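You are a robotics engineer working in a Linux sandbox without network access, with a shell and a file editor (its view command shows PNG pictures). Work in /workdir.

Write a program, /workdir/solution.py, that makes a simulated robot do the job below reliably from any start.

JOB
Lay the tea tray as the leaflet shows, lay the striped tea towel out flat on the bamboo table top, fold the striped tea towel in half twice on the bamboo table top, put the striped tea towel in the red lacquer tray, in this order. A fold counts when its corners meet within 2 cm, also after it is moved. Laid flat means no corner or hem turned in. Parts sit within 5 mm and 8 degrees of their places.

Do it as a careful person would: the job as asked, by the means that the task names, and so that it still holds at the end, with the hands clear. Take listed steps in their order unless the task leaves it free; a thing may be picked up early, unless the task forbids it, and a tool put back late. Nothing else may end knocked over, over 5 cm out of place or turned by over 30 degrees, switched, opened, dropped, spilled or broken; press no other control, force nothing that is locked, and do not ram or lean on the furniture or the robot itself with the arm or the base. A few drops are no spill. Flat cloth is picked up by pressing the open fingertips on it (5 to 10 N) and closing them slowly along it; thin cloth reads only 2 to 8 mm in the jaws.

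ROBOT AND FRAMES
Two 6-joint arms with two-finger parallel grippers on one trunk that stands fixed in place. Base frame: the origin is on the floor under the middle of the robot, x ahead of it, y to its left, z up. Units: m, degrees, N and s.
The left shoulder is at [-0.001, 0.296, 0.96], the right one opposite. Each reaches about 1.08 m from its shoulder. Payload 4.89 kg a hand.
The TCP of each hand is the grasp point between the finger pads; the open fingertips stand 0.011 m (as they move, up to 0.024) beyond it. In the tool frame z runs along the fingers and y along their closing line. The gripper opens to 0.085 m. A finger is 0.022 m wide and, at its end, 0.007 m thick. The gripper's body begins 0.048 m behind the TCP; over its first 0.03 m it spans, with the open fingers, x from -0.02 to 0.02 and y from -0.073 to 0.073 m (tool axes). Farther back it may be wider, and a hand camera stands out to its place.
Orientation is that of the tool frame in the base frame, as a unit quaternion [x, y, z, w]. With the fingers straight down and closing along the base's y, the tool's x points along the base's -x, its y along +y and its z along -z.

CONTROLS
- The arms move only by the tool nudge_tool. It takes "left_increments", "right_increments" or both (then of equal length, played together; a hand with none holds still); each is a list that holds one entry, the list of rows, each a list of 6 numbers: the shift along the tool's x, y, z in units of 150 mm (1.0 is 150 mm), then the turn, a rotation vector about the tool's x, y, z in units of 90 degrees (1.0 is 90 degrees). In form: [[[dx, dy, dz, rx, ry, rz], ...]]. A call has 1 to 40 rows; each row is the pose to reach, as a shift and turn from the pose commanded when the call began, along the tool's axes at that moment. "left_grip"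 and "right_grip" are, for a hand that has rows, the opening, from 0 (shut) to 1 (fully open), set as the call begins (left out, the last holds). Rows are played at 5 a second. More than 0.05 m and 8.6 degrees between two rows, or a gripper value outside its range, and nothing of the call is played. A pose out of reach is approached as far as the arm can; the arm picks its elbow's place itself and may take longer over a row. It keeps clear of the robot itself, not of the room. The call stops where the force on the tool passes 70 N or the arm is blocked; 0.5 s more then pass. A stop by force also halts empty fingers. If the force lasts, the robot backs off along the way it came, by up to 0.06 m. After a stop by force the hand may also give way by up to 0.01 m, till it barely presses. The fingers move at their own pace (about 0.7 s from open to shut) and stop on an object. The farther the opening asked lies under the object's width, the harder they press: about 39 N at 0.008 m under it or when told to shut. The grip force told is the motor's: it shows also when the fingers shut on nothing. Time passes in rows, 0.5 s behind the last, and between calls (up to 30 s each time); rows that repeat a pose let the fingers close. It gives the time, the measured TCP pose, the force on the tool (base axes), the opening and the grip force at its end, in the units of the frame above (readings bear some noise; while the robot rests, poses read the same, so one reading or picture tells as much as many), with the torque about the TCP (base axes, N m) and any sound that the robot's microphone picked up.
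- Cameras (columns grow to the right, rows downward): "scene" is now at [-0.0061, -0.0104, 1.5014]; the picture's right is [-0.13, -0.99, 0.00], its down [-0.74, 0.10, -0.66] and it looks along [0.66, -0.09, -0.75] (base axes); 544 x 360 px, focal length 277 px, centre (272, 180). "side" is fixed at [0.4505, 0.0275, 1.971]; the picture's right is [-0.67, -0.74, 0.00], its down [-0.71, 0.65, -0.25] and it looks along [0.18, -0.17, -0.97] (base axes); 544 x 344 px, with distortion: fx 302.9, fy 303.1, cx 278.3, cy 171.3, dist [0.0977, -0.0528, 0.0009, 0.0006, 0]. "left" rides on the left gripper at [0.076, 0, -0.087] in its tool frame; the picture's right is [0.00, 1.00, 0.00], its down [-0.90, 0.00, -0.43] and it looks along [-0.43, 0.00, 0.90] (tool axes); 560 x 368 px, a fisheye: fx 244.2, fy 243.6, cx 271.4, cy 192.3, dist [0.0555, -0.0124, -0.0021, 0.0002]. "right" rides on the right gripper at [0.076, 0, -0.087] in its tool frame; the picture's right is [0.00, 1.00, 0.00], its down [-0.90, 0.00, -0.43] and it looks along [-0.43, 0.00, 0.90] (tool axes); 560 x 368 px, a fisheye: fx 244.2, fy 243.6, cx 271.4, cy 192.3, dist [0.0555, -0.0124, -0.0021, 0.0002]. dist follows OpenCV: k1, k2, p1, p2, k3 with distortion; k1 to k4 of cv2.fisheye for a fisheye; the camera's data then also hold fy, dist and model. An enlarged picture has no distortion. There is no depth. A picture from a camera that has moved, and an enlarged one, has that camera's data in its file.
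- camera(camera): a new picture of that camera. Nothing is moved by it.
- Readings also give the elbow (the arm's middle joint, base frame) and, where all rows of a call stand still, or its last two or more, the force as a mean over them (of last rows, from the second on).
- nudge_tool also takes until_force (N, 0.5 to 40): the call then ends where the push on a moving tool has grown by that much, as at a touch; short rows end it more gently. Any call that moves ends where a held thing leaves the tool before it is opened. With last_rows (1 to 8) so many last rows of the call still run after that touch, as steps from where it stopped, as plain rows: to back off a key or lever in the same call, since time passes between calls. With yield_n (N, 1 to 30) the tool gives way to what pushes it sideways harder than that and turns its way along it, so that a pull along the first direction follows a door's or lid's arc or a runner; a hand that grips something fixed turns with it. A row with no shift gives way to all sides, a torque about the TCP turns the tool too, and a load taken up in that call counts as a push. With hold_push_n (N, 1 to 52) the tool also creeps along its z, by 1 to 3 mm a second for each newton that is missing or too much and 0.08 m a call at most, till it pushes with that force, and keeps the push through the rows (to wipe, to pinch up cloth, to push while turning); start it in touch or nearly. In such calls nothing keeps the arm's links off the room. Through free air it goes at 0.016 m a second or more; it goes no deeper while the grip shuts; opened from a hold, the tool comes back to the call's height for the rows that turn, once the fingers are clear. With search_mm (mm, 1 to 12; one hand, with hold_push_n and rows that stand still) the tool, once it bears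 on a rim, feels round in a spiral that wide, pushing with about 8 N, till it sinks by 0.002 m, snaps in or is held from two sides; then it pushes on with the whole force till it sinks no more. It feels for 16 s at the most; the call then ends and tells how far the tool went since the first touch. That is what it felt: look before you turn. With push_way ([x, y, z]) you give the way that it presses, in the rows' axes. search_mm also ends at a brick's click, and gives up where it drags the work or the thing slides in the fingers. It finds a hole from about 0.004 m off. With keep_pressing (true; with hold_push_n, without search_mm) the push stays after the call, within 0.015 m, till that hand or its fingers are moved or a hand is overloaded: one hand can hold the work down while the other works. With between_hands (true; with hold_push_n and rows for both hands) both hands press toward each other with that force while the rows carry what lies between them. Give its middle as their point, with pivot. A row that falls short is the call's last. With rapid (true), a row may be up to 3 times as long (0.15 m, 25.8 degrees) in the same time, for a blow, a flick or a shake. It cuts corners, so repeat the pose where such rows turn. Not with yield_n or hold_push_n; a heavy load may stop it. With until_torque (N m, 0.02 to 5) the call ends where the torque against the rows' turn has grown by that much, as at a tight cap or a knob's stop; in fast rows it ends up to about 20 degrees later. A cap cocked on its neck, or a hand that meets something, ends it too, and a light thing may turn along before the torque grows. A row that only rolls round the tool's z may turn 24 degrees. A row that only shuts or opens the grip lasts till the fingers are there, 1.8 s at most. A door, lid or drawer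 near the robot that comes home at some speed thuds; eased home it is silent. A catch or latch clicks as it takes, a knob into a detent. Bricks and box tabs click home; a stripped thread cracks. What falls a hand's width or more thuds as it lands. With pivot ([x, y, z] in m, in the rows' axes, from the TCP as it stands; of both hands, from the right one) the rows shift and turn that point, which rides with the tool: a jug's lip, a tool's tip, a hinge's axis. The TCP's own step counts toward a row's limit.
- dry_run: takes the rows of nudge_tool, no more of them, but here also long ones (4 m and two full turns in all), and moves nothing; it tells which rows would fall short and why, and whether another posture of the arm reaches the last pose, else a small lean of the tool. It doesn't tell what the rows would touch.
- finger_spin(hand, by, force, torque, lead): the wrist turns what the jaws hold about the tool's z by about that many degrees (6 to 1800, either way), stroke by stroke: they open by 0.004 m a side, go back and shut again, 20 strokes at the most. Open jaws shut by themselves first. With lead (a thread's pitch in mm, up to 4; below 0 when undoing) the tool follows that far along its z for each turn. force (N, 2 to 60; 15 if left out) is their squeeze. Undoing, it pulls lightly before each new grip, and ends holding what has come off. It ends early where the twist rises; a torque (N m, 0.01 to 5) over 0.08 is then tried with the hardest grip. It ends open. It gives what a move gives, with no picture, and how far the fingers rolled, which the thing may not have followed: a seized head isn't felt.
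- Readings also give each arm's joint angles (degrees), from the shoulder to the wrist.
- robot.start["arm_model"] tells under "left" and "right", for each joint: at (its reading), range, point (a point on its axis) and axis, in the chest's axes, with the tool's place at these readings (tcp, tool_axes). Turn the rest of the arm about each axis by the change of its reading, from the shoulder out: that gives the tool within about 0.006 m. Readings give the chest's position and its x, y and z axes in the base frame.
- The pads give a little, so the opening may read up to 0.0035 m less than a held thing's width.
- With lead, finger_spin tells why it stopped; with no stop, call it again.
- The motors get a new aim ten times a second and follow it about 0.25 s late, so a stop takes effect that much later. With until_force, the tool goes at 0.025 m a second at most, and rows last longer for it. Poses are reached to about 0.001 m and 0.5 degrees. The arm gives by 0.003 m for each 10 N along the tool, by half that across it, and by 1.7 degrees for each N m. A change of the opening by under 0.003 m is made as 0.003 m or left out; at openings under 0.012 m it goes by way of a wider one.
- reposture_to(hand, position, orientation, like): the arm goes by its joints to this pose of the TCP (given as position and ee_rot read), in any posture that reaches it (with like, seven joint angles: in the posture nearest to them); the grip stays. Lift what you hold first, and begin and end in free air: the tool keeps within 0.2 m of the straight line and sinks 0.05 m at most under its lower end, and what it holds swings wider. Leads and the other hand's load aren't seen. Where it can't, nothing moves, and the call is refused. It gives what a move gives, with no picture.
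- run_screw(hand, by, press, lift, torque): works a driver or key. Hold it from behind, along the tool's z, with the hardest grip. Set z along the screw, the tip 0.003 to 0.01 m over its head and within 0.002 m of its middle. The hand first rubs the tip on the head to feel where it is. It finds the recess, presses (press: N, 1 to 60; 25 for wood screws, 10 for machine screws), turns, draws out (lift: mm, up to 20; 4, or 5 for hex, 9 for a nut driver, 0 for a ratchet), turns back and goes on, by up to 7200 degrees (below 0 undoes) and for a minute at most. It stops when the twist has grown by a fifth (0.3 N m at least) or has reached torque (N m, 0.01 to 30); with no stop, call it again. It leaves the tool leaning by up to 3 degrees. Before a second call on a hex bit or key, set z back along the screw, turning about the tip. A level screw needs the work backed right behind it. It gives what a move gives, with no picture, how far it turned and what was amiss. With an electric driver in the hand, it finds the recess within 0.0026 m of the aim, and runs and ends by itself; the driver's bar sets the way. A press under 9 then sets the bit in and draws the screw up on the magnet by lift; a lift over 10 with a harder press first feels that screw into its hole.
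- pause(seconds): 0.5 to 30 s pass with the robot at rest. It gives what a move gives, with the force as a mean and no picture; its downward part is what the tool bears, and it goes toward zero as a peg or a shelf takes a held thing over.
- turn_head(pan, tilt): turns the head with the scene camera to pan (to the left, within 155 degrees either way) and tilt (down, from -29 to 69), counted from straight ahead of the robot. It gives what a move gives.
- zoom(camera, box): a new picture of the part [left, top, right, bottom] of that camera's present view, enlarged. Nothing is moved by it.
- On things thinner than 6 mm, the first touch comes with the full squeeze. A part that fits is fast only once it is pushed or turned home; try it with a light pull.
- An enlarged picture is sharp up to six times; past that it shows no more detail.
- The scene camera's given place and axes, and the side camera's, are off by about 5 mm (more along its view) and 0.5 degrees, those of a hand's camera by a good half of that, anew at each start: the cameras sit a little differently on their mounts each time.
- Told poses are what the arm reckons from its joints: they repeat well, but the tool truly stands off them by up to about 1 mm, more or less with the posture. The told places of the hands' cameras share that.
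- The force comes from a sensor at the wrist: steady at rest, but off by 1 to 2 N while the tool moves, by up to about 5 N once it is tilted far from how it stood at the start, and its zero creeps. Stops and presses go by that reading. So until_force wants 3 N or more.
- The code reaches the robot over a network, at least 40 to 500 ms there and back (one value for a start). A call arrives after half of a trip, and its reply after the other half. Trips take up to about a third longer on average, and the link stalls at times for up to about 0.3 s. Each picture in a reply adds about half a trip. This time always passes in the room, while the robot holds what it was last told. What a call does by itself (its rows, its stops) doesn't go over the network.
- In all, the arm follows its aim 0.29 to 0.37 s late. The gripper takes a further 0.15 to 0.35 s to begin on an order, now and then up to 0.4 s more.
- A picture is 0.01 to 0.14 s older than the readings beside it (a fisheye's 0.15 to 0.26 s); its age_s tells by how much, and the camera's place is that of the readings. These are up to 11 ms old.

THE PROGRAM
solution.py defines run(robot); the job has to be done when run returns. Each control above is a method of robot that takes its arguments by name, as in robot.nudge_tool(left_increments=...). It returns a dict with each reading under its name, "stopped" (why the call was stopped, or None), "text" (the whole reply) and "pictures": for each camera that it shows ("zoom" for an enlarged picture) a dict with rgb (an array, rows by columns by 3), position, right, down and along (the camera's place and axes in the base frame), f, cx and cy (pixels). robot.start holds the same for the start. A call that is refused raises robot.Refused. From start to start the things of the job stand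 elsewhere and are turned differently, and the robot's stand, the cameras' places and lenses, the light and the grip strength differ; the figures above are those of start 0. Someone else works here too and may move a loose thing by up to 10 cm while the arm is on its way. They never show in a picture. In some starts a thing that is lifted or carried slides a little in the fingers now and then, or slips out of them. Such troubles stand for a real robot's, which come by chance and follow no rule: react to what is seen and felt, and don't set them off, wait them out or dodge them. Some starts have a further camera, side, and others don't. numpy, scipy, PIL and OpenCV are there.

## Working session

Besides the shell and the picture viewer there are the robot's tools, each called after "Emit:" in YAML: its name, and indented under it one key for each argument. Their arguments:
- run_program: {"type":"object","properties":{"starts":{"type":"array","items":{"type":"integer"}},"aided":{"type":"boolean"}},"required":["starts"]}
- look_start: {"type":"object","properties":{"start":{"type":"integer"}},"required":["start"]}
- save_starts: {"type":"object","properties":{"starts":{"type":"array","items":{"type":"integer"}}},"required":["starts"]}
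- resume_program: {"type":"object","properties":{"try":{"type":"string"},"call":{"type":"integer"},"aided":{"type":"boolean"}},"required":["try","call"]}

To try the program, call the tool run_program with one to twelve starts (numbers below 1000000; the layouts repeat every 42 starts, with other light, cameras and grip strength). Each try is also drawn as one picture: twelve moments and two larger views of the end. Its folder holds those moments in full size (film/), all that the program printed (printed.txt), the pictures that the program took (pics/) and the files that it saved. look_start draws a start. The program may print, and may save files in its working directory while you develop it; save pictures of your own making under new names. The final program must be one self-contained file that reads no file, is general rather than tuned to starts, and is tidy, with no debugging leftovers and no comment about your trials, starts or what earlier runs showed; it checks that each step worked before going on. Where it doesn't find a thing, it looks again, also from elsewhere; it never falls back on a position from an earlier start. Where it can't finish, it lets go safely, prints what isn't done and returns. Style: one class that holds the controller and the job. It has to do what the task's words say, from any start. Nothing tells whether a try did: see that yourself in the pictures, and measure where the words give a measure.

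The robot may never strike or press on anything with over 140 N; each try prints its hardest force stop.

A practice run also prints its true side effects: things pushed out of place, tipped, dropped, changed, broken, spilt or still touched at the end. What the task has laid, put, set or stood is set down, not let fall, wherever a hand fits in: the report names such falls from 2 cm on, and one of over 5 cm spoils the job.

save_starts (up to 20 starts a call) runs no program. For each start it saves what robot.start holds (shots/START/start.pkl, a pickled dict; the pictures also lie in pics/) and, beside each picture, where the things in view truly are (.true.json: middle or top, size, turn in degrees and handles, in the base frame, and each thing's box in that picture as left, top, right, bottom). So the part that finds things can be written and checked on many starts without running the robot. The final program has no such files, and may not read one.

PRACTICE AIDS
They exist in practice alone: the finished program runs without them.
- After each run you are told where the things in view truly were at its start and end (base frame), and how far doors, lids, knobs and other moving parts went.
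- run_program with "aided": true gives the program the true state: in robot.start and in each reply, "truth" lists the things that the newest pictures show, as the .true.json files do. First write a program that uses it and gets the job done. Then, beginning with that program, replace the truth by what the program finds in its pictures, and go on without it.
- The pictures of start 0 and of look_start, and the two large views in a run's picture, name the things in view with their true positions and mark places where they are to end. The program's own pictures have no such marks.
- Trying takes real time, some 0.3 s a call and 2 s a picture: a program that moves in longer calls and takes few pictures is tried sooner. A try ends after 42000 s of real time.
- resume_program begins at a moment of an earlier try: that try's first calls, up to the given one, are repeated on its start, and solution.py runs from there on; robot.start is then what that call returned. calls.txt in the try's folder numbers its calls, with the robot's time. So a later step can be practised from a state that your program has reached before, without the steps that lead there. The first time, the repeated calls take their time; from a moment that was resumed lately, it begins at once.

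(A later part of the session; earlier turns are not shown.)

```bash
cd /workdir && cat src/30_clothvision.py src/40_ctrl.py
```

```text
def towel_view(pic, centre, half, front):
    """The table from above: its points, and which of them are towel, teal cloth, and in view."""
    points = grid(centre, half, VIEW_STEP, TABLE + 0.002)
    tone, seen = sample(pic, points)
    made = materials(tone)
    teal = grown(grown(made["teal"] & seen & (tone[..., 0] < 0.75), -1), 1)
    green, blue = hues(tone)
    other = (green > 0.08) & (blue > 0.19) & (blue + green > 0.29) & seen & (points[..., 0] > front)
    cloth = grown(grown(teal | other & grown(teal, 11), 2), -2)
    cloth = grown(grown(ndimage.binary_fill_holes(cloth), -1), 1)
    return {"points": points, "towel": largest(cloth, teal), "teal": teal, "seen": seen}


def outline(view):
    """The towel's outline in even steps, anticlockwise, and where it is the towel's own edge."""
    contours, _ = cv2.findContours(view["towel"].astype(np.uint8), cv2.RETR_EXTERNAL, cv2.CHAIN_APPROX_NONE)
    if not contours or len(contours[0]) < 60:
        return np.zeros((0, 2)), np.zeros(0, bool)
    j, i = contours[0][:, 0].T
    line = ndimage.gaussian_filter1d(view["points"][i, j, :2], 1.0, axis=0, mode="wrap")
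    own = ndimage.binary_erosion(view["seen"], iterations=3)[i, j]
    along = vec(0, np.cumsum(norm(np.diff(line, axis=0))))
    even = np.arange(0, along[-1], VIEW_STEP)
    return np.stack([np.interp(even, along, c) for c in line.T], 1), np.interp(even, along, own) > 0.5


def stripe_heading(view, centre, radius):
    """Which way the stripes run about a point, and how well (0 to 1) they agree on it."""
    inside = grown(view["towel"], -3) & (norm(view["points"][..., :2] - centre[:2]) < radius)
    gx, gy = np.gradient(cv2.GaussianBlur(view["teal"].astype(np.float32), (0, 0), 1.5))
    across = ((gx + 1j * gy) ** 2)[inside]
    return np.angle(across.sum(), deg=True) / 2 + 90, abs(across.sum()) / (np.abs(across).sum() + 0.1)


def find_tips(view):
    """The points of the outline as (tip, inward way, flaw); a true corner lying flat has a flaw under 1."""
    line, own = outline(view)
    before, after = (np.roll(line, k, axis=0) - line for k in (14, -14))
    angles = (heading(before.T) - heading(after.T)) % 360
    tips = []
    for i in np.flatnonzero((angles < 135) & (angles == ndimage.minimum_filter1d(angles, 21, mode="wrap"))):
        arms = [(i + side * np.arange(3, 26)) % len(line) for side in (-1, 1)]
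        if not own[i] or own[np.hstack(arms)].mean() < 0.7:
            continue
        fits = [np.polyfit(np.arange(23), line[arm], 1) for arm in arms]
        (a, p), (b, q) = [(unit(slope), start) for slope, start in fits]
        bent = max(norm(np.c_[np.arange(23), np.ones(23)] @ fit - line[arm]).max() for fit, arm in zip(fits, arms))
        meeting = p + a * np.linalg.lstsq(np.c_[a, -b], q - p, rcond=None)[0][0]
        blunt, inward = norm(meeting - line[i]), unit(a + b)
        stripes, _ = stripe_heading(view, line[i] + 0.035 * inward, 0.035)
        askew = abs(wrap(stripes - heading(inward) - 45, 90))
        flaws = (abs((heading(a) - heading(b)) % 360 - 90) / 20, bent / 0.003, blunt / 0.008, askew / 20)
        tips.append((meeting if blunt < 0.006 else line[i], inward, norm(flaws)))
    return tips


def end_of(view, line, way):
    """The towel's outermost point in some way, and the way from there into the cloth."""
    tip = line[np.argmax(line @ way)]
    cloth = view["points"][view["towel"]][:, :2]
    return tip, unit(cloth[norm(cloth - tip) < 0.05].mean(0) - tip)


def lies_open(view):
    """Whether most of the towel is spread, with its stripes running across the table's depth."""
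    cloth = view["points"][view["towel"]]
    return (len(cloth) * VIEW_STEP ** 2 > 0.65 * TOWEL.prod()
            and abs(wrap(stripe_heading(view, cloth.mean(0), 0.12)[0] - 90, 180)) < 30)


def edge_ends(view, way):
    """For each hand, its corner of the edge that faces that way: (tip, way along the hem, way inward, flaw)."""
    (line, _), tips, ends = outline(view), find_tips(view), {}
    turn = wrap(stripe_heading(view, line.mean(0), 0.12)[0] - 90, 180)
    for hand in HANDS:
        outward = towards(heading(way + SIDE[hand] * Y) + turn)
        end = line[np.argmax(line @ outward)]
        near = [t for t in tips if norm(t[0] - end) < 0.02 and t[1] @ outward < -0.9]
        tip, inward, flaw = min(near + [(end, -outward, 3.0)], key=lambda t: t[2])
        ends[hand] = (tip, *towards(heading(inward) + 45 * SIDE[hand] * way[0] * np.array([1, -1])), flaw)
    return ends


def edge_flaw(ends):
    left, right = ends["left"], ends["right"]
    return left[3] + right[3] + abs(norm(left[0] - right[0]) - TOWEL[1]) / 0.02


def fit_sheet(view):
    """The four corners of the towel as it lies (near right, far right, far left, near left), and the
    largest distance between its outline and the straight sides."""
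    line, own = outline(view)
    if len(line) == 0 or own.mean() < 0.9:
        return None
    box = cv2.boxPoints(cv2.minAreaRect(line.astype(np.float32))).astype(float)
    corners = box[np.argsort(heading((box - box.mean(0)).T))]
    for _ in range(2):
        sides = []
        nearest = side_distances(line, corners).argmin(0)
        for k in range(4):
            if np.sum(nearest == k) < 10:
                return None
            sides.append(cv2.fitLine(1000 * line[nearest == k], cv2.DIST_HUBER, 0, 0.01, 0.001).reshape(2, 2))
        corners = np.array([p + a * np.linalg.lstsq(np.c_[a, -b], q - p, rcond=None)[0][0]
                            for (a, p), (b, q) in zip(np.roll(sides, 1, axis=0), sides)]) / 1000
    return corners, max(side_distances(line, corners).min(0).max(), norm(line - corners[:, None]).min(1).max())


def lies_as(view, size, tolerance):
    """The towel's corners if it covers a neat rectangle of that size (along x, along y), else None."""
    corners, uneven = fit_sheet(view) or (np.zeros((4, 2)), np.inf)
    sides = norm(np.roll(corners, -1, axis=0) - corners)
    return corners if uneven < 0.009 and np.abs(sides - np.tile(size, 2)).max() < tolerance else None


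def side_distances(points, corners):
    sides = (np.roll(corners, -1, axis=0) - corners)[:, None]
    offsets = points - corners[:, None]
    share = np.clip((offsets * sides).sum(-1) / (sides ** 2).sum(-1), 0, 1)
    return norm(offsets - share[..., None] * sides)


def find_red_tray(pic, centre):
    """The red tray's middle and the heading of its length, or None."""
    points = grid(centre, 0.35, VIEW_STEP, TABLE + RED_RIM)
    tone, seen = sample(pic, points)
    red = largest(grown(grown(grown(materials(tone)["red"] & seen, 3), -6), 3))
    if red.sum() < 0.5 * RED_TRAY.prod() / VIEW_STEP ** 2:
        return None
    middle, size, angle = cv2.minAreaRect(points[red][:, :2].astype(np.float32))
    if np.abs(np.sort(size)[::-1] - RED_TRAY).max() > 0.015:
        return None
    return np.array(middle), wrap(angle + 90 * (size[0] < size[1]), 180)


class TeaJob:
    """The controller and the job. A step that can't be done raises RuntimeError."""

    def __init__(self, robot):
        self.robot = robot
        self.first = self.now = robot.start
        chest = np.array(robot.start["chest position"])
        self.arm = {h: arm_chain(robot.start["arm_model"][h], chest) for h in HANDS}
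        self.mount = {h: np.zeros(6) for h in HANDS}
        self.wall = None
        self.front = None
        self.back = None
        self.tray = None
        self.seated = {}
        self.red_tray = None
        self.lane = None

    # ---------------------------------------------------------------- moving

    def call(self, name, **arguments):
        reply = getattr(self.robot, name)(**arguments)
        if "left_position" in reply:
            self.now = reply
        return reply

    def frame(self, hand):
        return np.array(self.now[hand + "_position"]), Rotation.from_quat(self.now[hand + "_ee_rot"]).as_matrix()

    def at(self, hand):
        return pose_of(*self.frame(hand))

    def tip(self, hand):
        tcp, R = self.frame(hand)
        return tcp + fingertip(self.opening(hand)) * R[:, 2]

    def opening(self, hand):
        return self.now[hand + "_gripper_width"]

    def joints(self, hand):
        return np.array(self.now[hand + "_joint angles"])[self.arm[hand]["keep"]]

    def posture(self, hand, p):
        """The joint angles at a pose; None if it is out of reach."""
        arm = self.arm[hand]
        seed = arm["at"].copy()
        seed[-1] += np.sign(arm["axis"][-1][2]) * (p[3] - pose_of(arm["tcp"], arm["axes"])[3])
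        return inverse(arm, p, seed)

    def gap_between(self, poses):
        """How far the two arms stay from each other at their poses."""
        a, b = (np.vstack([arm_balls(self.arm[h], self.posture(h, p)),
                           np.pad(p[:3] + hand_hull(PINCH) @ axes(p).T, ((0, 0), (0, 1)))]) for h, p in poses.items())
        return (norm(a[:, None, :3] - b[:, :3]) - a[:, 3:] - b[:, 3]).min()

    def wall_room(self, hand, p, opening=OPEN):
        """How far arm and hand stay from the wall at a pose; None if it is out of reach."""
        arm, joints = self.arm[hand], self.posture(hand, p)
        if joints is None:
            return None
        if self.wall is None:
            return np.inf
        links = forward(arm, joints)[2][2:, 1] - LINK_RADII
        return min(links.min(), (p[:3] + hand_hull(opening) @ axes(p).T)[:, 1].min()) - self.wall

    def possible(self, hand, p, opening=OPEN, margin=WALL_MARGIN):
        room = self.wall_room(hand, p, opening)
        return room is not None and room >= margin

    def leaned(self, hand, spot, yaw=0.0, lean=(0.0, 0.0), opening=OPEN):
        """A pose with the fingertips at a spot, leaning as little more as reach and wall require."""
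        outward = unit(spot[:2] - self.arm[hand]["point"][0][:2])
        more = [d * way for d in range(5, 61, 5) for way in (outward, -Y[:2], unit(outward - Y[:2]), -outward)]
        for extra in [np.zeros(2)] + more:
            p = tip_pose(spot, yaw, lean + extra, opening)
            if self.possible(hand, p, opening):
                return p
        raise RuntimeError(f"the {hand} hand can't reach {np.round(spot, 2)}")

    def move(self, paths, speed=0.22, turn=38.0, grip=None, hold=0, **options):
        """Leads one or both hands through lists of poses; tells why they were stopped, or None."""
        knots = {h: np.vstack([self.at(h), path]) for h, path in paths.items()}
        seconds = 1e-3
        for k in knots.values():
            d = np.diff(k, axis=0)
            swing = np.hypot(d[:, 3], norm(d[:, 4:])) + 0.3 * np.minimum(np.abs(d[:, 3]), norm(d[:, 4:]))
            seconds = np.maximum(seconds, np.maximum(norm(d[:, :3]) / speed, swing / turn))
        times = vec(0, np.cumsum(seconds))
        count = int(np.ceil(times[-1] * 5))
        steps = np.ones(1) if times[-1] < 0.1 else vec(0.5, np.ones(count - 1), 0.5)
        moments = np.cumsum(vec(steps, np.zeros(hold))) / steps.sum() * times[-1]
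        rows = {h: np.stack([np.interp(moments, times, c) for c in k.T], 1) for h, k in knots.items()}
        return self.play(rows, grip, **options)

    def play(self, rows, grip=None, **options):
        for hand, poses in rows.items():
            limit = min(0.002, (self.wall_room(hand, self.at(hand), self.opening(hand)) or 0) - 0.002)
            rooms = [self.wall_room(hand, p, self.opening(hand)) for p in poses[::-3]]
            if any(room is not None and room < limit for room in rooms):
                raise RuntimeError(f"the {hand} arm's way leads into the wall")
        count = len(next(iter(rows.values())))
        for part in np.array_split(np.arange(count), int(np.ceil(count / 40))):
            arguments = dict(options)
            for hand, poses in rows.items():
                tcp, R = self.frame(hand)
                arguments[hand + "_increments"] = [[
                    vec((p[:3] - tcp) @ R / 0.15, rotvec(R.T @ axes(p)) / (np.pi / 2)).tolist() for p in poses[part]]]
                if grip is not None:
                    arguments[hand + "_grip"] = float(np.clip(grip / OPEN, 0, 1))
            stopped = self.call("nudge_tool", **arguments)["stopped"]
            if stopped:
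                return stopped
        return None

    def go(self, hand, *path, **how):
        return self.move({hand: path}, **how)

    def shifted(self, hand, by):
        return self.at(hand) + vec(by, 0, 0, 0)

    def set_grip(self, hands, opening, **how):
        return self.move({h: [self.at(h)] for h in hands}, grip=opening, **how)

    # ---------------------------------------------------------------- looking

    def look(self, hand, at=None, radius=None):
        """A picture from a hand's camera; with a point and a radius, an enlarged one of that spot."""
        tcp, R = self.frame(hand)
        if at is None:
            pic = self.call("camera", camera=hand)["pictures"][hand]
        else:
            pic = self.call("zoom", camera=hand, box=self.zoom_box(hand, at, radius))["pictures"]["zoom"]
        pic = remounted(pic, self.mount[hand])
        ahead = [b for b in self.arm_blocks(OTHER[hand]) if ((b - pic["position"]) @ pic["along"]).min() > 0.02]
        pic["mask"] = unhidden(pic, [*(tcp + finger_blocks(self.opening(hand)) @ R.T), *ahead])
        pic["tone"] = (pic["rgb"].astype(np.float32) + 1) / wood_colour(pic["rgb"], pic["mask"])
        return pic

    def look_ahead(self, at, radius):
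        """An enlarged picture of a spot from the head's camera."""
        wide = self.first["pictures"]["scene"]
        size = np.array(wide["rgb"].shape[1::-1])
        half = wide["f"] * radius / norm(at - wide["position"])
        middle = np.clip(project(wide, at), half, size - half)
        pic = self.call("zoom", camera="scene", box=[int(v) for v in vec(middle - half, middle + half)])["pictures"]["zoom"]
        ahead = [b for h in HANDS for b in self.arm_blocks(h) if ((b - pic["position"]) @ pic["along"]).min() > 0.02]
        pic["mask"] = unhidden(pic, ahead)
        pic["tone"] = (pic["rgb"].astype(np.float32) + 1) / wood_colour(pic["rgb"], pic["mask"])
        return pic

    def arm_blocks(self, hand):
        tcp, R = self.frame(hand)
        hull = hand_hull(self.opening(hand))
        ball = [vec(np.cos(up) * towards(a), np.sin(up)) for a in range(0, 360, 45) for up in (-1, 0, 1)]
        return [*(tcp + finger_blocks(self.opening(hand)) @ R.T), tcp + hull[hull[:, 2] < -0.069] @ R.T,
                *(b[:3] + 1.1 * b[3] * np.array(ball) for b in arm_balls(self.arm[hand], self.joints(hand)))]

    def zoom_box(self, hand, at, radius):
        first, (tcp, R) = self.first, self.frame(hand)
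        wide = first["pictures"][hand]
        spot = first[hand + "_position"] + Rotation.from_quat(first[hand + "_ee_rot"]).apply((at - tcp) @ R)
        size = np.array(wide["rgb"].shape[1::-1])
        half = np.clip(wide["f"] * np.arctan(radius / norm(spot - wide["position"])), 35, size[1] / 2)
        middle = np.clip(project(wide, spot), half, size - half)
        return [int(v) for v in vec(middle - half, middle + half)]
```

```bash
cd /workdir && cat src/60_cloth.py
```

```text
    # ---------------------------------------------------------------- handling cloth

    def look_down(self, hand, centre, height, radius, yaw=0.0):
        """An enlarged picture of a spot on the table, from a camera that stands that high over it."""
        spot = vec(centre + (0.076 - 0.1 * height) * towards(yaw), TABLE + height - 0.1)
        spot[1] = max(spot[1], self.wall + 0.15)
        self.travel({hand: self.leaned(hand, spot, yaw)}, TABLE + 0.11, grip=OPEN)
        return self.look(hand, vec(centre, TABLE), radius)

    def see_towel(self, hand, centre, height, radius, yaw=0.0):
        return towel_view(self.look_down(hand, centre, height, radius, yaw), centre, radius, self.front)

    def rest(self, hand):
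        self.travel({hand: self.leaned(hand, vec(self.front + 0.05, self.wall + 0.52 + 0.33 * SIDE[hand], 1.0))})

    def survey(self):
        self.rest("left")
        return self.see_towel("right", vec(self.front + 0.2, self.lane), 0.47, 0.31)

    def find_red_tray(self):
        for x, y in ((0.22, 0.77), (0.15, 0.72), (0.32, 0.8), (0.22, 0.65)):
            centre = vec(self.front + x, self.wall + y)
            self.red_tray = find_red_tray(self.look_down("left", centre, 0.45, 0.33), centre)
            if self.red_tray:
                return self.red_tray
        raise RuntimeError("the red tray was not found")

    def find_lane(self):
        """Finds the middle of the free strip between the two trays."""
        middle, turn = self.find_red_tray()
        self.lane = (self.tray[1] + TRAY_HALF[0] + middle[1] - np.abs(towards(90 - turn)) @ RED_TRAY / 2) / 2

    def obstacles(self):
        points, (middle, turn) = map_points(), self.red_tray
        inside = (RED_TRAY / 2 - np.abs((points[..., :2] - middle) @ rot(Z, turn)[:2, :2])).min(-1)
        return widened(np.maximum(self.fixtures(), TABLE + RED_RIM * (np.abs(inside - 0.003) < 0.003)), 0.007)

    def pinch_pose(self, hand, spot, ridge, yaw=0.0, tilt=0.0, opening=PINCH, askew=0):
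        """The pose that pinches up a ridge with that heading, as near to a yaw and a tilt as can be, or None."""
        ground, yaw = self.obstacles(), yaw + wrap(ridge - yaw, 180)
        changes = [(turn, more) for turn in range(-askew, askew + 1, 15) for more in range(-40, 41, 10)
                   if abs(tilt + more) < 46]
        for turn, more in sorted(changes, key=lambda change: np.hypot(1.5 * change[0], change[1])):
            lean = towards(yaw + turn) * (tilt + more)
            place = spot + towards(ridge) * 0.012 * abs(turn) / 45 + 0.008 * unit(lean)
            p = tip_pose(vec(place, TABLE + 0.002), yaw + turn, lean, opening)
            hull = p[:3] + hand_hull(opening) @ axes(p).T
            if (hull[:, 2] > map_height(ground, hull)).all() and self.possible(hand, p + vec(0.03 * Z, 0, 0, 0), opening):
                return p
        return None

    def pinch(self, poses, opening=PINCH):
        """Presses the open fingertips on the cloth and shuts them along it; a hand that gets none tries again."""
        if any(p is None for p in poses.values()):
            raise RuntimeError("the towel lies where it can't be pinched")
        self.travel({h: p + vec(0.03 * Z, 0, 0, 0) for h, p in poses.items()}, TABLE + 0.1, grip=opening)
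        for force in (7, 10):
            self.move({h: [p + vec(0.003 * Z, 0, 0, 0)] for h, p in poses.items()}, speed=0.05)
            self.set_grip(poses, None, hold=3, hold_push_n=force)
            self.set_grip(poses, 0, hold=5, hold_push_n=force)
            poses = {h: p for h, p in poses.items() if h not in self.holding()}
            if not poses:
                return
            self.move({h: [p + vec(0.02 * Z, 0, 0, 0)] for h, p in poses.items()}, speed=0.1)
            self.set_grip(poses, opening + 0.012)
        raise RuntimeError("the fingers got no hold of the towel")

    def holding(self):
        return [h for h in HANDS if 0.0008 < self.opening(h) < 0.025]

    def check_hold(self, hands):
        if set(hands) - set(self.holding()):
            raise RuntimeError("the towel is not in the fingers")

    def carry(self, paths, speed=0.2, **how):
        stopped = self.move(paths, speed, **how)
        self.check_hold(paths)
        if stopped and "until_force" not in how:
            raise RuntimeError(f"the towel was held up ({stopped})")

    def let_go(self, hands):
        self.set_grip(hands, PINCH, hold=3)
        self.move({h: [self.shifted(h, 0.06 * Z)] for h in hands}, speed=0.1)

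    def smooth_out(self, shifts, opening=PINCH):
        """Undoes a pinch: the fingertips press lightly, open, and stroke the gathered cloth outward."""
        self.set_grip(shifts, None, hold=3, hold_push_n=3)
        self.set_grip(shifts, opening + 0.004, hold=2, hold_push_n=3)
        self.move({h: [self.shifted(h, by)] for h, by in shifts.items()}, speed=0.05, hold_push_n=3)
        self.move({h: [self.shifted(h, 0.06 * Z)] for h in shifts}, speed=0.1)

    def side_by_side(self, track, span, yaws, lean=(0.0, 0.0)):
        return {h: [self.leaned(h, spot + SIDE[h] * span / 2 * Y, yaws[h], lean, 0) for spot in track] for h in HANDS}

    def hang_taut(self, spot, longest, yaws):
        """Lifts the towel between both hands and draws it taut; tells how far apart they then are."""
        span = min(norm(self.tip("left") - self.tip("right")), longest) - 0.015
        self.carry({h: [self.shifted(h, 0.05 * Z), *path] for h, path in self.side_by_side([spot], span, yaws).items()}, hold=2)
        self.carry(self.side_by_side([spot], longest, yaws), speed=0.008 + (longest - span) / 25, until_force=3.5)
        return self.tip("left")[1] - self.tip("right")[1] - 0.005

    def put_towel_down(self):
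        """Lays whatever hangs in the fingers on the free strip, and lets go."""
        hands = self.holding()
        if any(self.tip(h)[2] > TABLE + 0.04 for h in hands):
            for hand in set(HANDS) - set(hands):
                self.let_go([hand])
                self.rest(hand)
            middle = np.mean([self.tip(h) for h in hands], axis=0)
            track = [vec(middle[:2], TABLE + 0.46), vec(self.front + 0.27, self.lane + 0.03, TABLE + 0.46),
                     vec(self.front + 0.06, self.lane + 0.03, TABLE + 0.03)]
            self.move({h: [self.leaned(h, spot + (self.tip(h) - middle) * (1, 1, 0), self.at(h)[3], opening=0)
                           for spot in track] for h in hands})
        if hands:
            self.let_go(hands)

    # ---------------------------------------------------------------- spreading the towel

    def take_ends(self, view, attempt):
        """Pinches two ends of the towel that lie far apart, whatever its shape."""
        line, own = outline(view)
        ways = towards(np.arange(30, 166, 15))
        ways = ways[np.argsort(-np.ptp(line @ ways.T, axis=0))]
        for way in np.roll(ways, -2 * (attempt // 2), axis=0):
            poses = {}
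            for hand in HANDS:
                tip, inward = end_of(view, line[own], SIDE[hand] * way)
                poses[hand] = self.pinch_pose(hand, tip + INSET * inward, heading(inward), -75 * SIDE[hand], 10, askew=45)
            if all(p is not None for p in poses.values()) and self.gap_between(poses) > 0.015:
                return self.pinch(poses)
        raise RuntimeError("the towel lies where two hands can't pinch it")

    def lay_doubled(self):
        """Lays the towel down doubled along the line between the hands, so that a corner trails."""
        yaws, depth = {"left": -90, "right": 90}, TOWEL.prod() / norm(TOWEL)
        track = laying_track(vec(self.front + 0.015, self.lane + 0.06, TABLE + 0.025), -X, depth, 0.05)
        span = self.hang_taut(track[0] + (-0.05, 0, 0.04), norm(TOWEL) - 0.03, yaws)
        self.carry(self.side_by_side(track, span, yaws), speed=0.15)

    def corner_pose(self, hand, tip, along, inward, yaw):
        """The pose that pinches a corner, from which the hem runs along one way and the cloth lies inward."""
        opening = V["corner"]
        deep = opening / 2 + 0.009
        for ridge, across in ((along, inward), (inward, along)):
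            p = self.pinch_pose(hand, tip + 0.018 * ridge + deep * across, heading(ridge), yaw, opening=opening)
            if p is not None:
                return p
        return self.pinch_pose(hand, tip + 0.022 * (along + inward), heading(along + inward), opening=opening, askew=45)

    def take_short_edge(self):
        """One hand changes over to the corner that trails, so that a short edge runs between the two."""
        middle = vec(self.front + 0.17, self.lane + 0.06)
        view = towel_view(self.look_ahead(vec(middle, TABLE), 0.27), middle, (0.2, 0.26), self.front)
        tips = [t for t in find_tips(view) if t[0][0] > self.front + 0.1 and t[1][0] < -0.5]
        if not tips:
            raise RuntimeError("the towel shows no corner")
        tip, inward, _ = min(tips, key=lambda t: t[2] - 15 * t[0][0])
        stripes, _ = stripe_heading(view, tip + 0.04 * inward, 0.04)
        hand = "left" if wrap(stripes - heading(inward), 180) > 0 else "right"
        self.let_go([hand])
        tips = [t for t in find_tips(self.see_towel(hand, tip, 0.23, 0.11, -30 * SIDE[hand])) if norm(t[0] - tip) < 0.035]
        if not tips:
            raise RuntimeError("the towel's corner is no longer there")
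        tip, inward, _ = min(tips, key=lambda t: t[2] + 30 * norm(t[0] - tip))
        along, inward = towards(heading(inward) + 45 * SIDE[hand] * np.array([1, -1]))
        self.pinch({hand: self.corner_pose(hand, tip, along, inward, 0)}, V["corner"])
        yaws = {h: -130 * SIDE[h] for h in HANDS}
        yaws[hand] = self.at(hand)[3] + wrap(-90 * SIDE[hand] - heading(along))
        return yaws

    def draw_over_edge(self, yaws, height):
        """Lets the towel hang in front of the table and draws it in over the edge, which smooths it."""
        edge = vec(self.front, self.lane, TABLE)
        span = self.hang_taut(edge + (0.1, 0, 0.37), TOWEL[1] - 0.03, yaws)
        track = edge + [(-0.05, 0, 0.36), (-0.05, 0, 0.15), (0.06, 0, 0.04), (0.2, 0, 0.025), (TOWEL[0] - 0.02, 0, height)]
        self.carry(self.side_by_side(track, span, yaws), speed=0.15)

    def take_edge(self, ends, way):
        """Pinches both corners of the edge that faces that way; tells the hands' yaws that square it up."""
        poses = {h: self.corner_pose(h, *end[:3], -89 * SIDE[h] if way[0] < 0 else -50 * SIDE[h]) for h, end in ends.items()}
        self.pinch(poses, V["corner"])
        return {h: poses[h][3] + wrap(-90 * SIDE[h] - heading(end[1])) for h, end in ends.items()}

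    def release_edge(self, way):
        """Lets go of two corners so that they lie flat."""
        strokes = {h: towards(self.at(h)[3] + 90) for h in HANDS}
        self.smooth_out({h: vec(s * np.sign(s @ (way + SIDE[h] * Y)[:2]) * (V["corner"] / 2 + 0.004), 0) + 0.003 * SIDE[h] * Y
                         for h, s in strokes.items()}, V["corner"])

    def lay_by_far_edge(self, ends):
        self.draw_over_edge(self.take_edge(ends, X), 0.005)
        self.release_edge(X)

    def lay_by_near_edge(self, ends):
        yaws, gathered = self.take_edge(ends, -X), V["corner"] + 0.009
        track = laying_track(vec(self.front + 0.018 + gathered, self.lane, TABLE + 0.005), -X, TOWEL[0] - gathered, 0.04)
        span = self.hang_taut(vec(self.front + 0.25, self.lane, TABLE + 0.36), TOWEL[1] - 0.03, yaws)
        self.carry(self.side_by_side([track[0] + 0.03 * Z], span, yaws), speed=0.12, hold=3)
        self.carry(self.side_by_side(track, span, yaws), speed=0.15)
        self.release_edge(-X)

    def spread_towel(self):
        """Works on the towel till it lies flat; gives its corners."""
        lays = []
        for attempt in range(V["attempts"]):
            view = self.survey()
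            corners = lies_as(view, TOWEL, 0.012)
            if corners is not None:
                return corners
            if attempt == V["attempts"] - 1: return fit_sheet(view)[0] if lies_open(view) else 1 / 0
            try:
                if lies_open(view) and len(lays) < 4:
                    edges = {"near": edge_ends(view, -X), "far": edge_ends(view, X)}
                    side = min(edges, key=lambda e: edge_flaw(edges[e]) + 1.0 * (lays[-1:] == [e]) + 0.7 * (e == "far"))
                    lays.append(side)
                    (self.lay_by_near_edge if side == "near" else self.lay_by_far_edge)(edges[side])
                else:
                    lays = ["far"]
                    self.take_ends(view, attempt)
                    self.lay_doubled()
                    self.draw_over_edge(self.take_short_edge(), 0.015)
                    self.let_go(HANDS)
            except RuntimeError as trouble:
                print(f"Spreading the towel anew: {trouble}.")
                self.put_towel_down()
        raise RuntimeError("the towel would not lie flat")

    # ---------------------------------------------------------------- folding the towel

    def lay_down(self, hands, end, way, length, drag):
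        """Lifts the pinched towel till it hangs, and lays it out behind the fingertips, which stop at end."""
        middle = np.mean([self.tip(h) for h in hands], axis=0)
        turn = wrap(heading(way) + 90 - self.at("left")[3], 180)
        track = laying_track(end, way, length, drag)
        track = [vec(middle[:2], track[0, 2]), (vec(middle[:2], track[0, 2]) + track[0]) / 2 + 0.03 * Z, track[0] + 0.02 * Z, *track]
        R, paths = rot(Z, turn), {}
        for hand in hands:
            held, offset = self.at(hand), (self.tip(hand) - middle) * (1, 1, 0)
            offset = R @ (offset - 0.0005 * unit(offset))
            paths[hand] = [self.leaned(hand, spot + offset, held[3] + turn, R[:2, :2] @ held[4:], 0) for spot in track]
        self.carry({h: path[:3] for h, path in paths.items()}, speed=0.12, hold=4)
        self.carry({h: path[3:] for h, path in paths.items()}, speed=0.12)

    def fold(self, ends, grips, way, length, spine):
        """Pinches the towel at both ends of its middle line, lets the halves hang together and lays them down."""
        ridge, opening = unit(ends["left"] - ends["right"]), V["fold"]
        self.pinch({h: self.pinch_pose(h, ends[h] - 0.02 * SIDE[h] * ridge, heading(ridge), *grips[h], opening)
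                    for h in HANDS}, opening)
        self.lay_down(HANDS, vec(spine, TABLE + 0.008) - opening / 2 * way, way, length - opening / 2, 0.04)
        self.let_go(HANDS)

    def folded(self, size):
        corners = lies_as(self.survey(), size, 0.012)
        if corners is None:
            raise RuntimeError("the fold came out uneven")
        return corners

    def fold_lengthwise(self, corners):
        ends = {"left": corners[[0, 3]].mean(0), "right": corners[[1, 2]].mean(0)}
        self.fold(ends, {"left": (0, 20), "right": (0, 0)}, -Y, TOWEL[1] / 2, vec(self.front + 0.195, self.lane - 0.03))
        return self.folded(TOWEL / (1, 2))

    def fold_across(self, corners):
        ends = {"left": corners[[2, 3]].mean(0), "right": corners[[0, 1]].mean(0)}
        self.fold(ends, ABREAST, -X, TOWEL[0] / 2, vec(self.front + 0.04, self.lane + 0.04))
        return self.folded(TOWEL / 2)

    def put_in_tray(self, corners):
        hands, opening = V["hands"], V["carry"]
        middle, turn = self.find_red_tray()
        ridge, way, inset = unit(corners[3] - corners[0]), -vec(towards(turn), 0), opening / 2 + 0.014
        spot = corners[[0, 3]].mean(0) + inset * towards(heading(ridge) - 90)
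        if len(hands) == 1:
            self.rest("right")
            self.pinch({"left": self.pinch_pose("left", spot, heading(ridge), -90, 0, opening)}, opening)
        else:
            self.pinch({h: self.pinch_pose(h, spot + SIDE[h] * (TOWEL[1] / 4 - 0.02) * ridge, heading(ridge),
                                           *ABREAST[h], opening) for h in HANDS}, opening)
        length = TOWEL[0] / 2 - inset - opening / 2
        self.lay_down(hands, vec(middle, TABLE + RED_FLOOR + 0.008) + (length - TOWEL[0] / 4) * way, way, length + 0.01, 0.03)
        self.smooth_out({h: way * (opening / 2 + 0.003) for h in hands}, opening)
        self.rest("right")
        if lies_as(self.see_towel("left", middle, 0.35, 0.17), TOWEL / 2, 0.012) is None:
            raise RuntimeError("the towel came to lie untidily in the tray")
```

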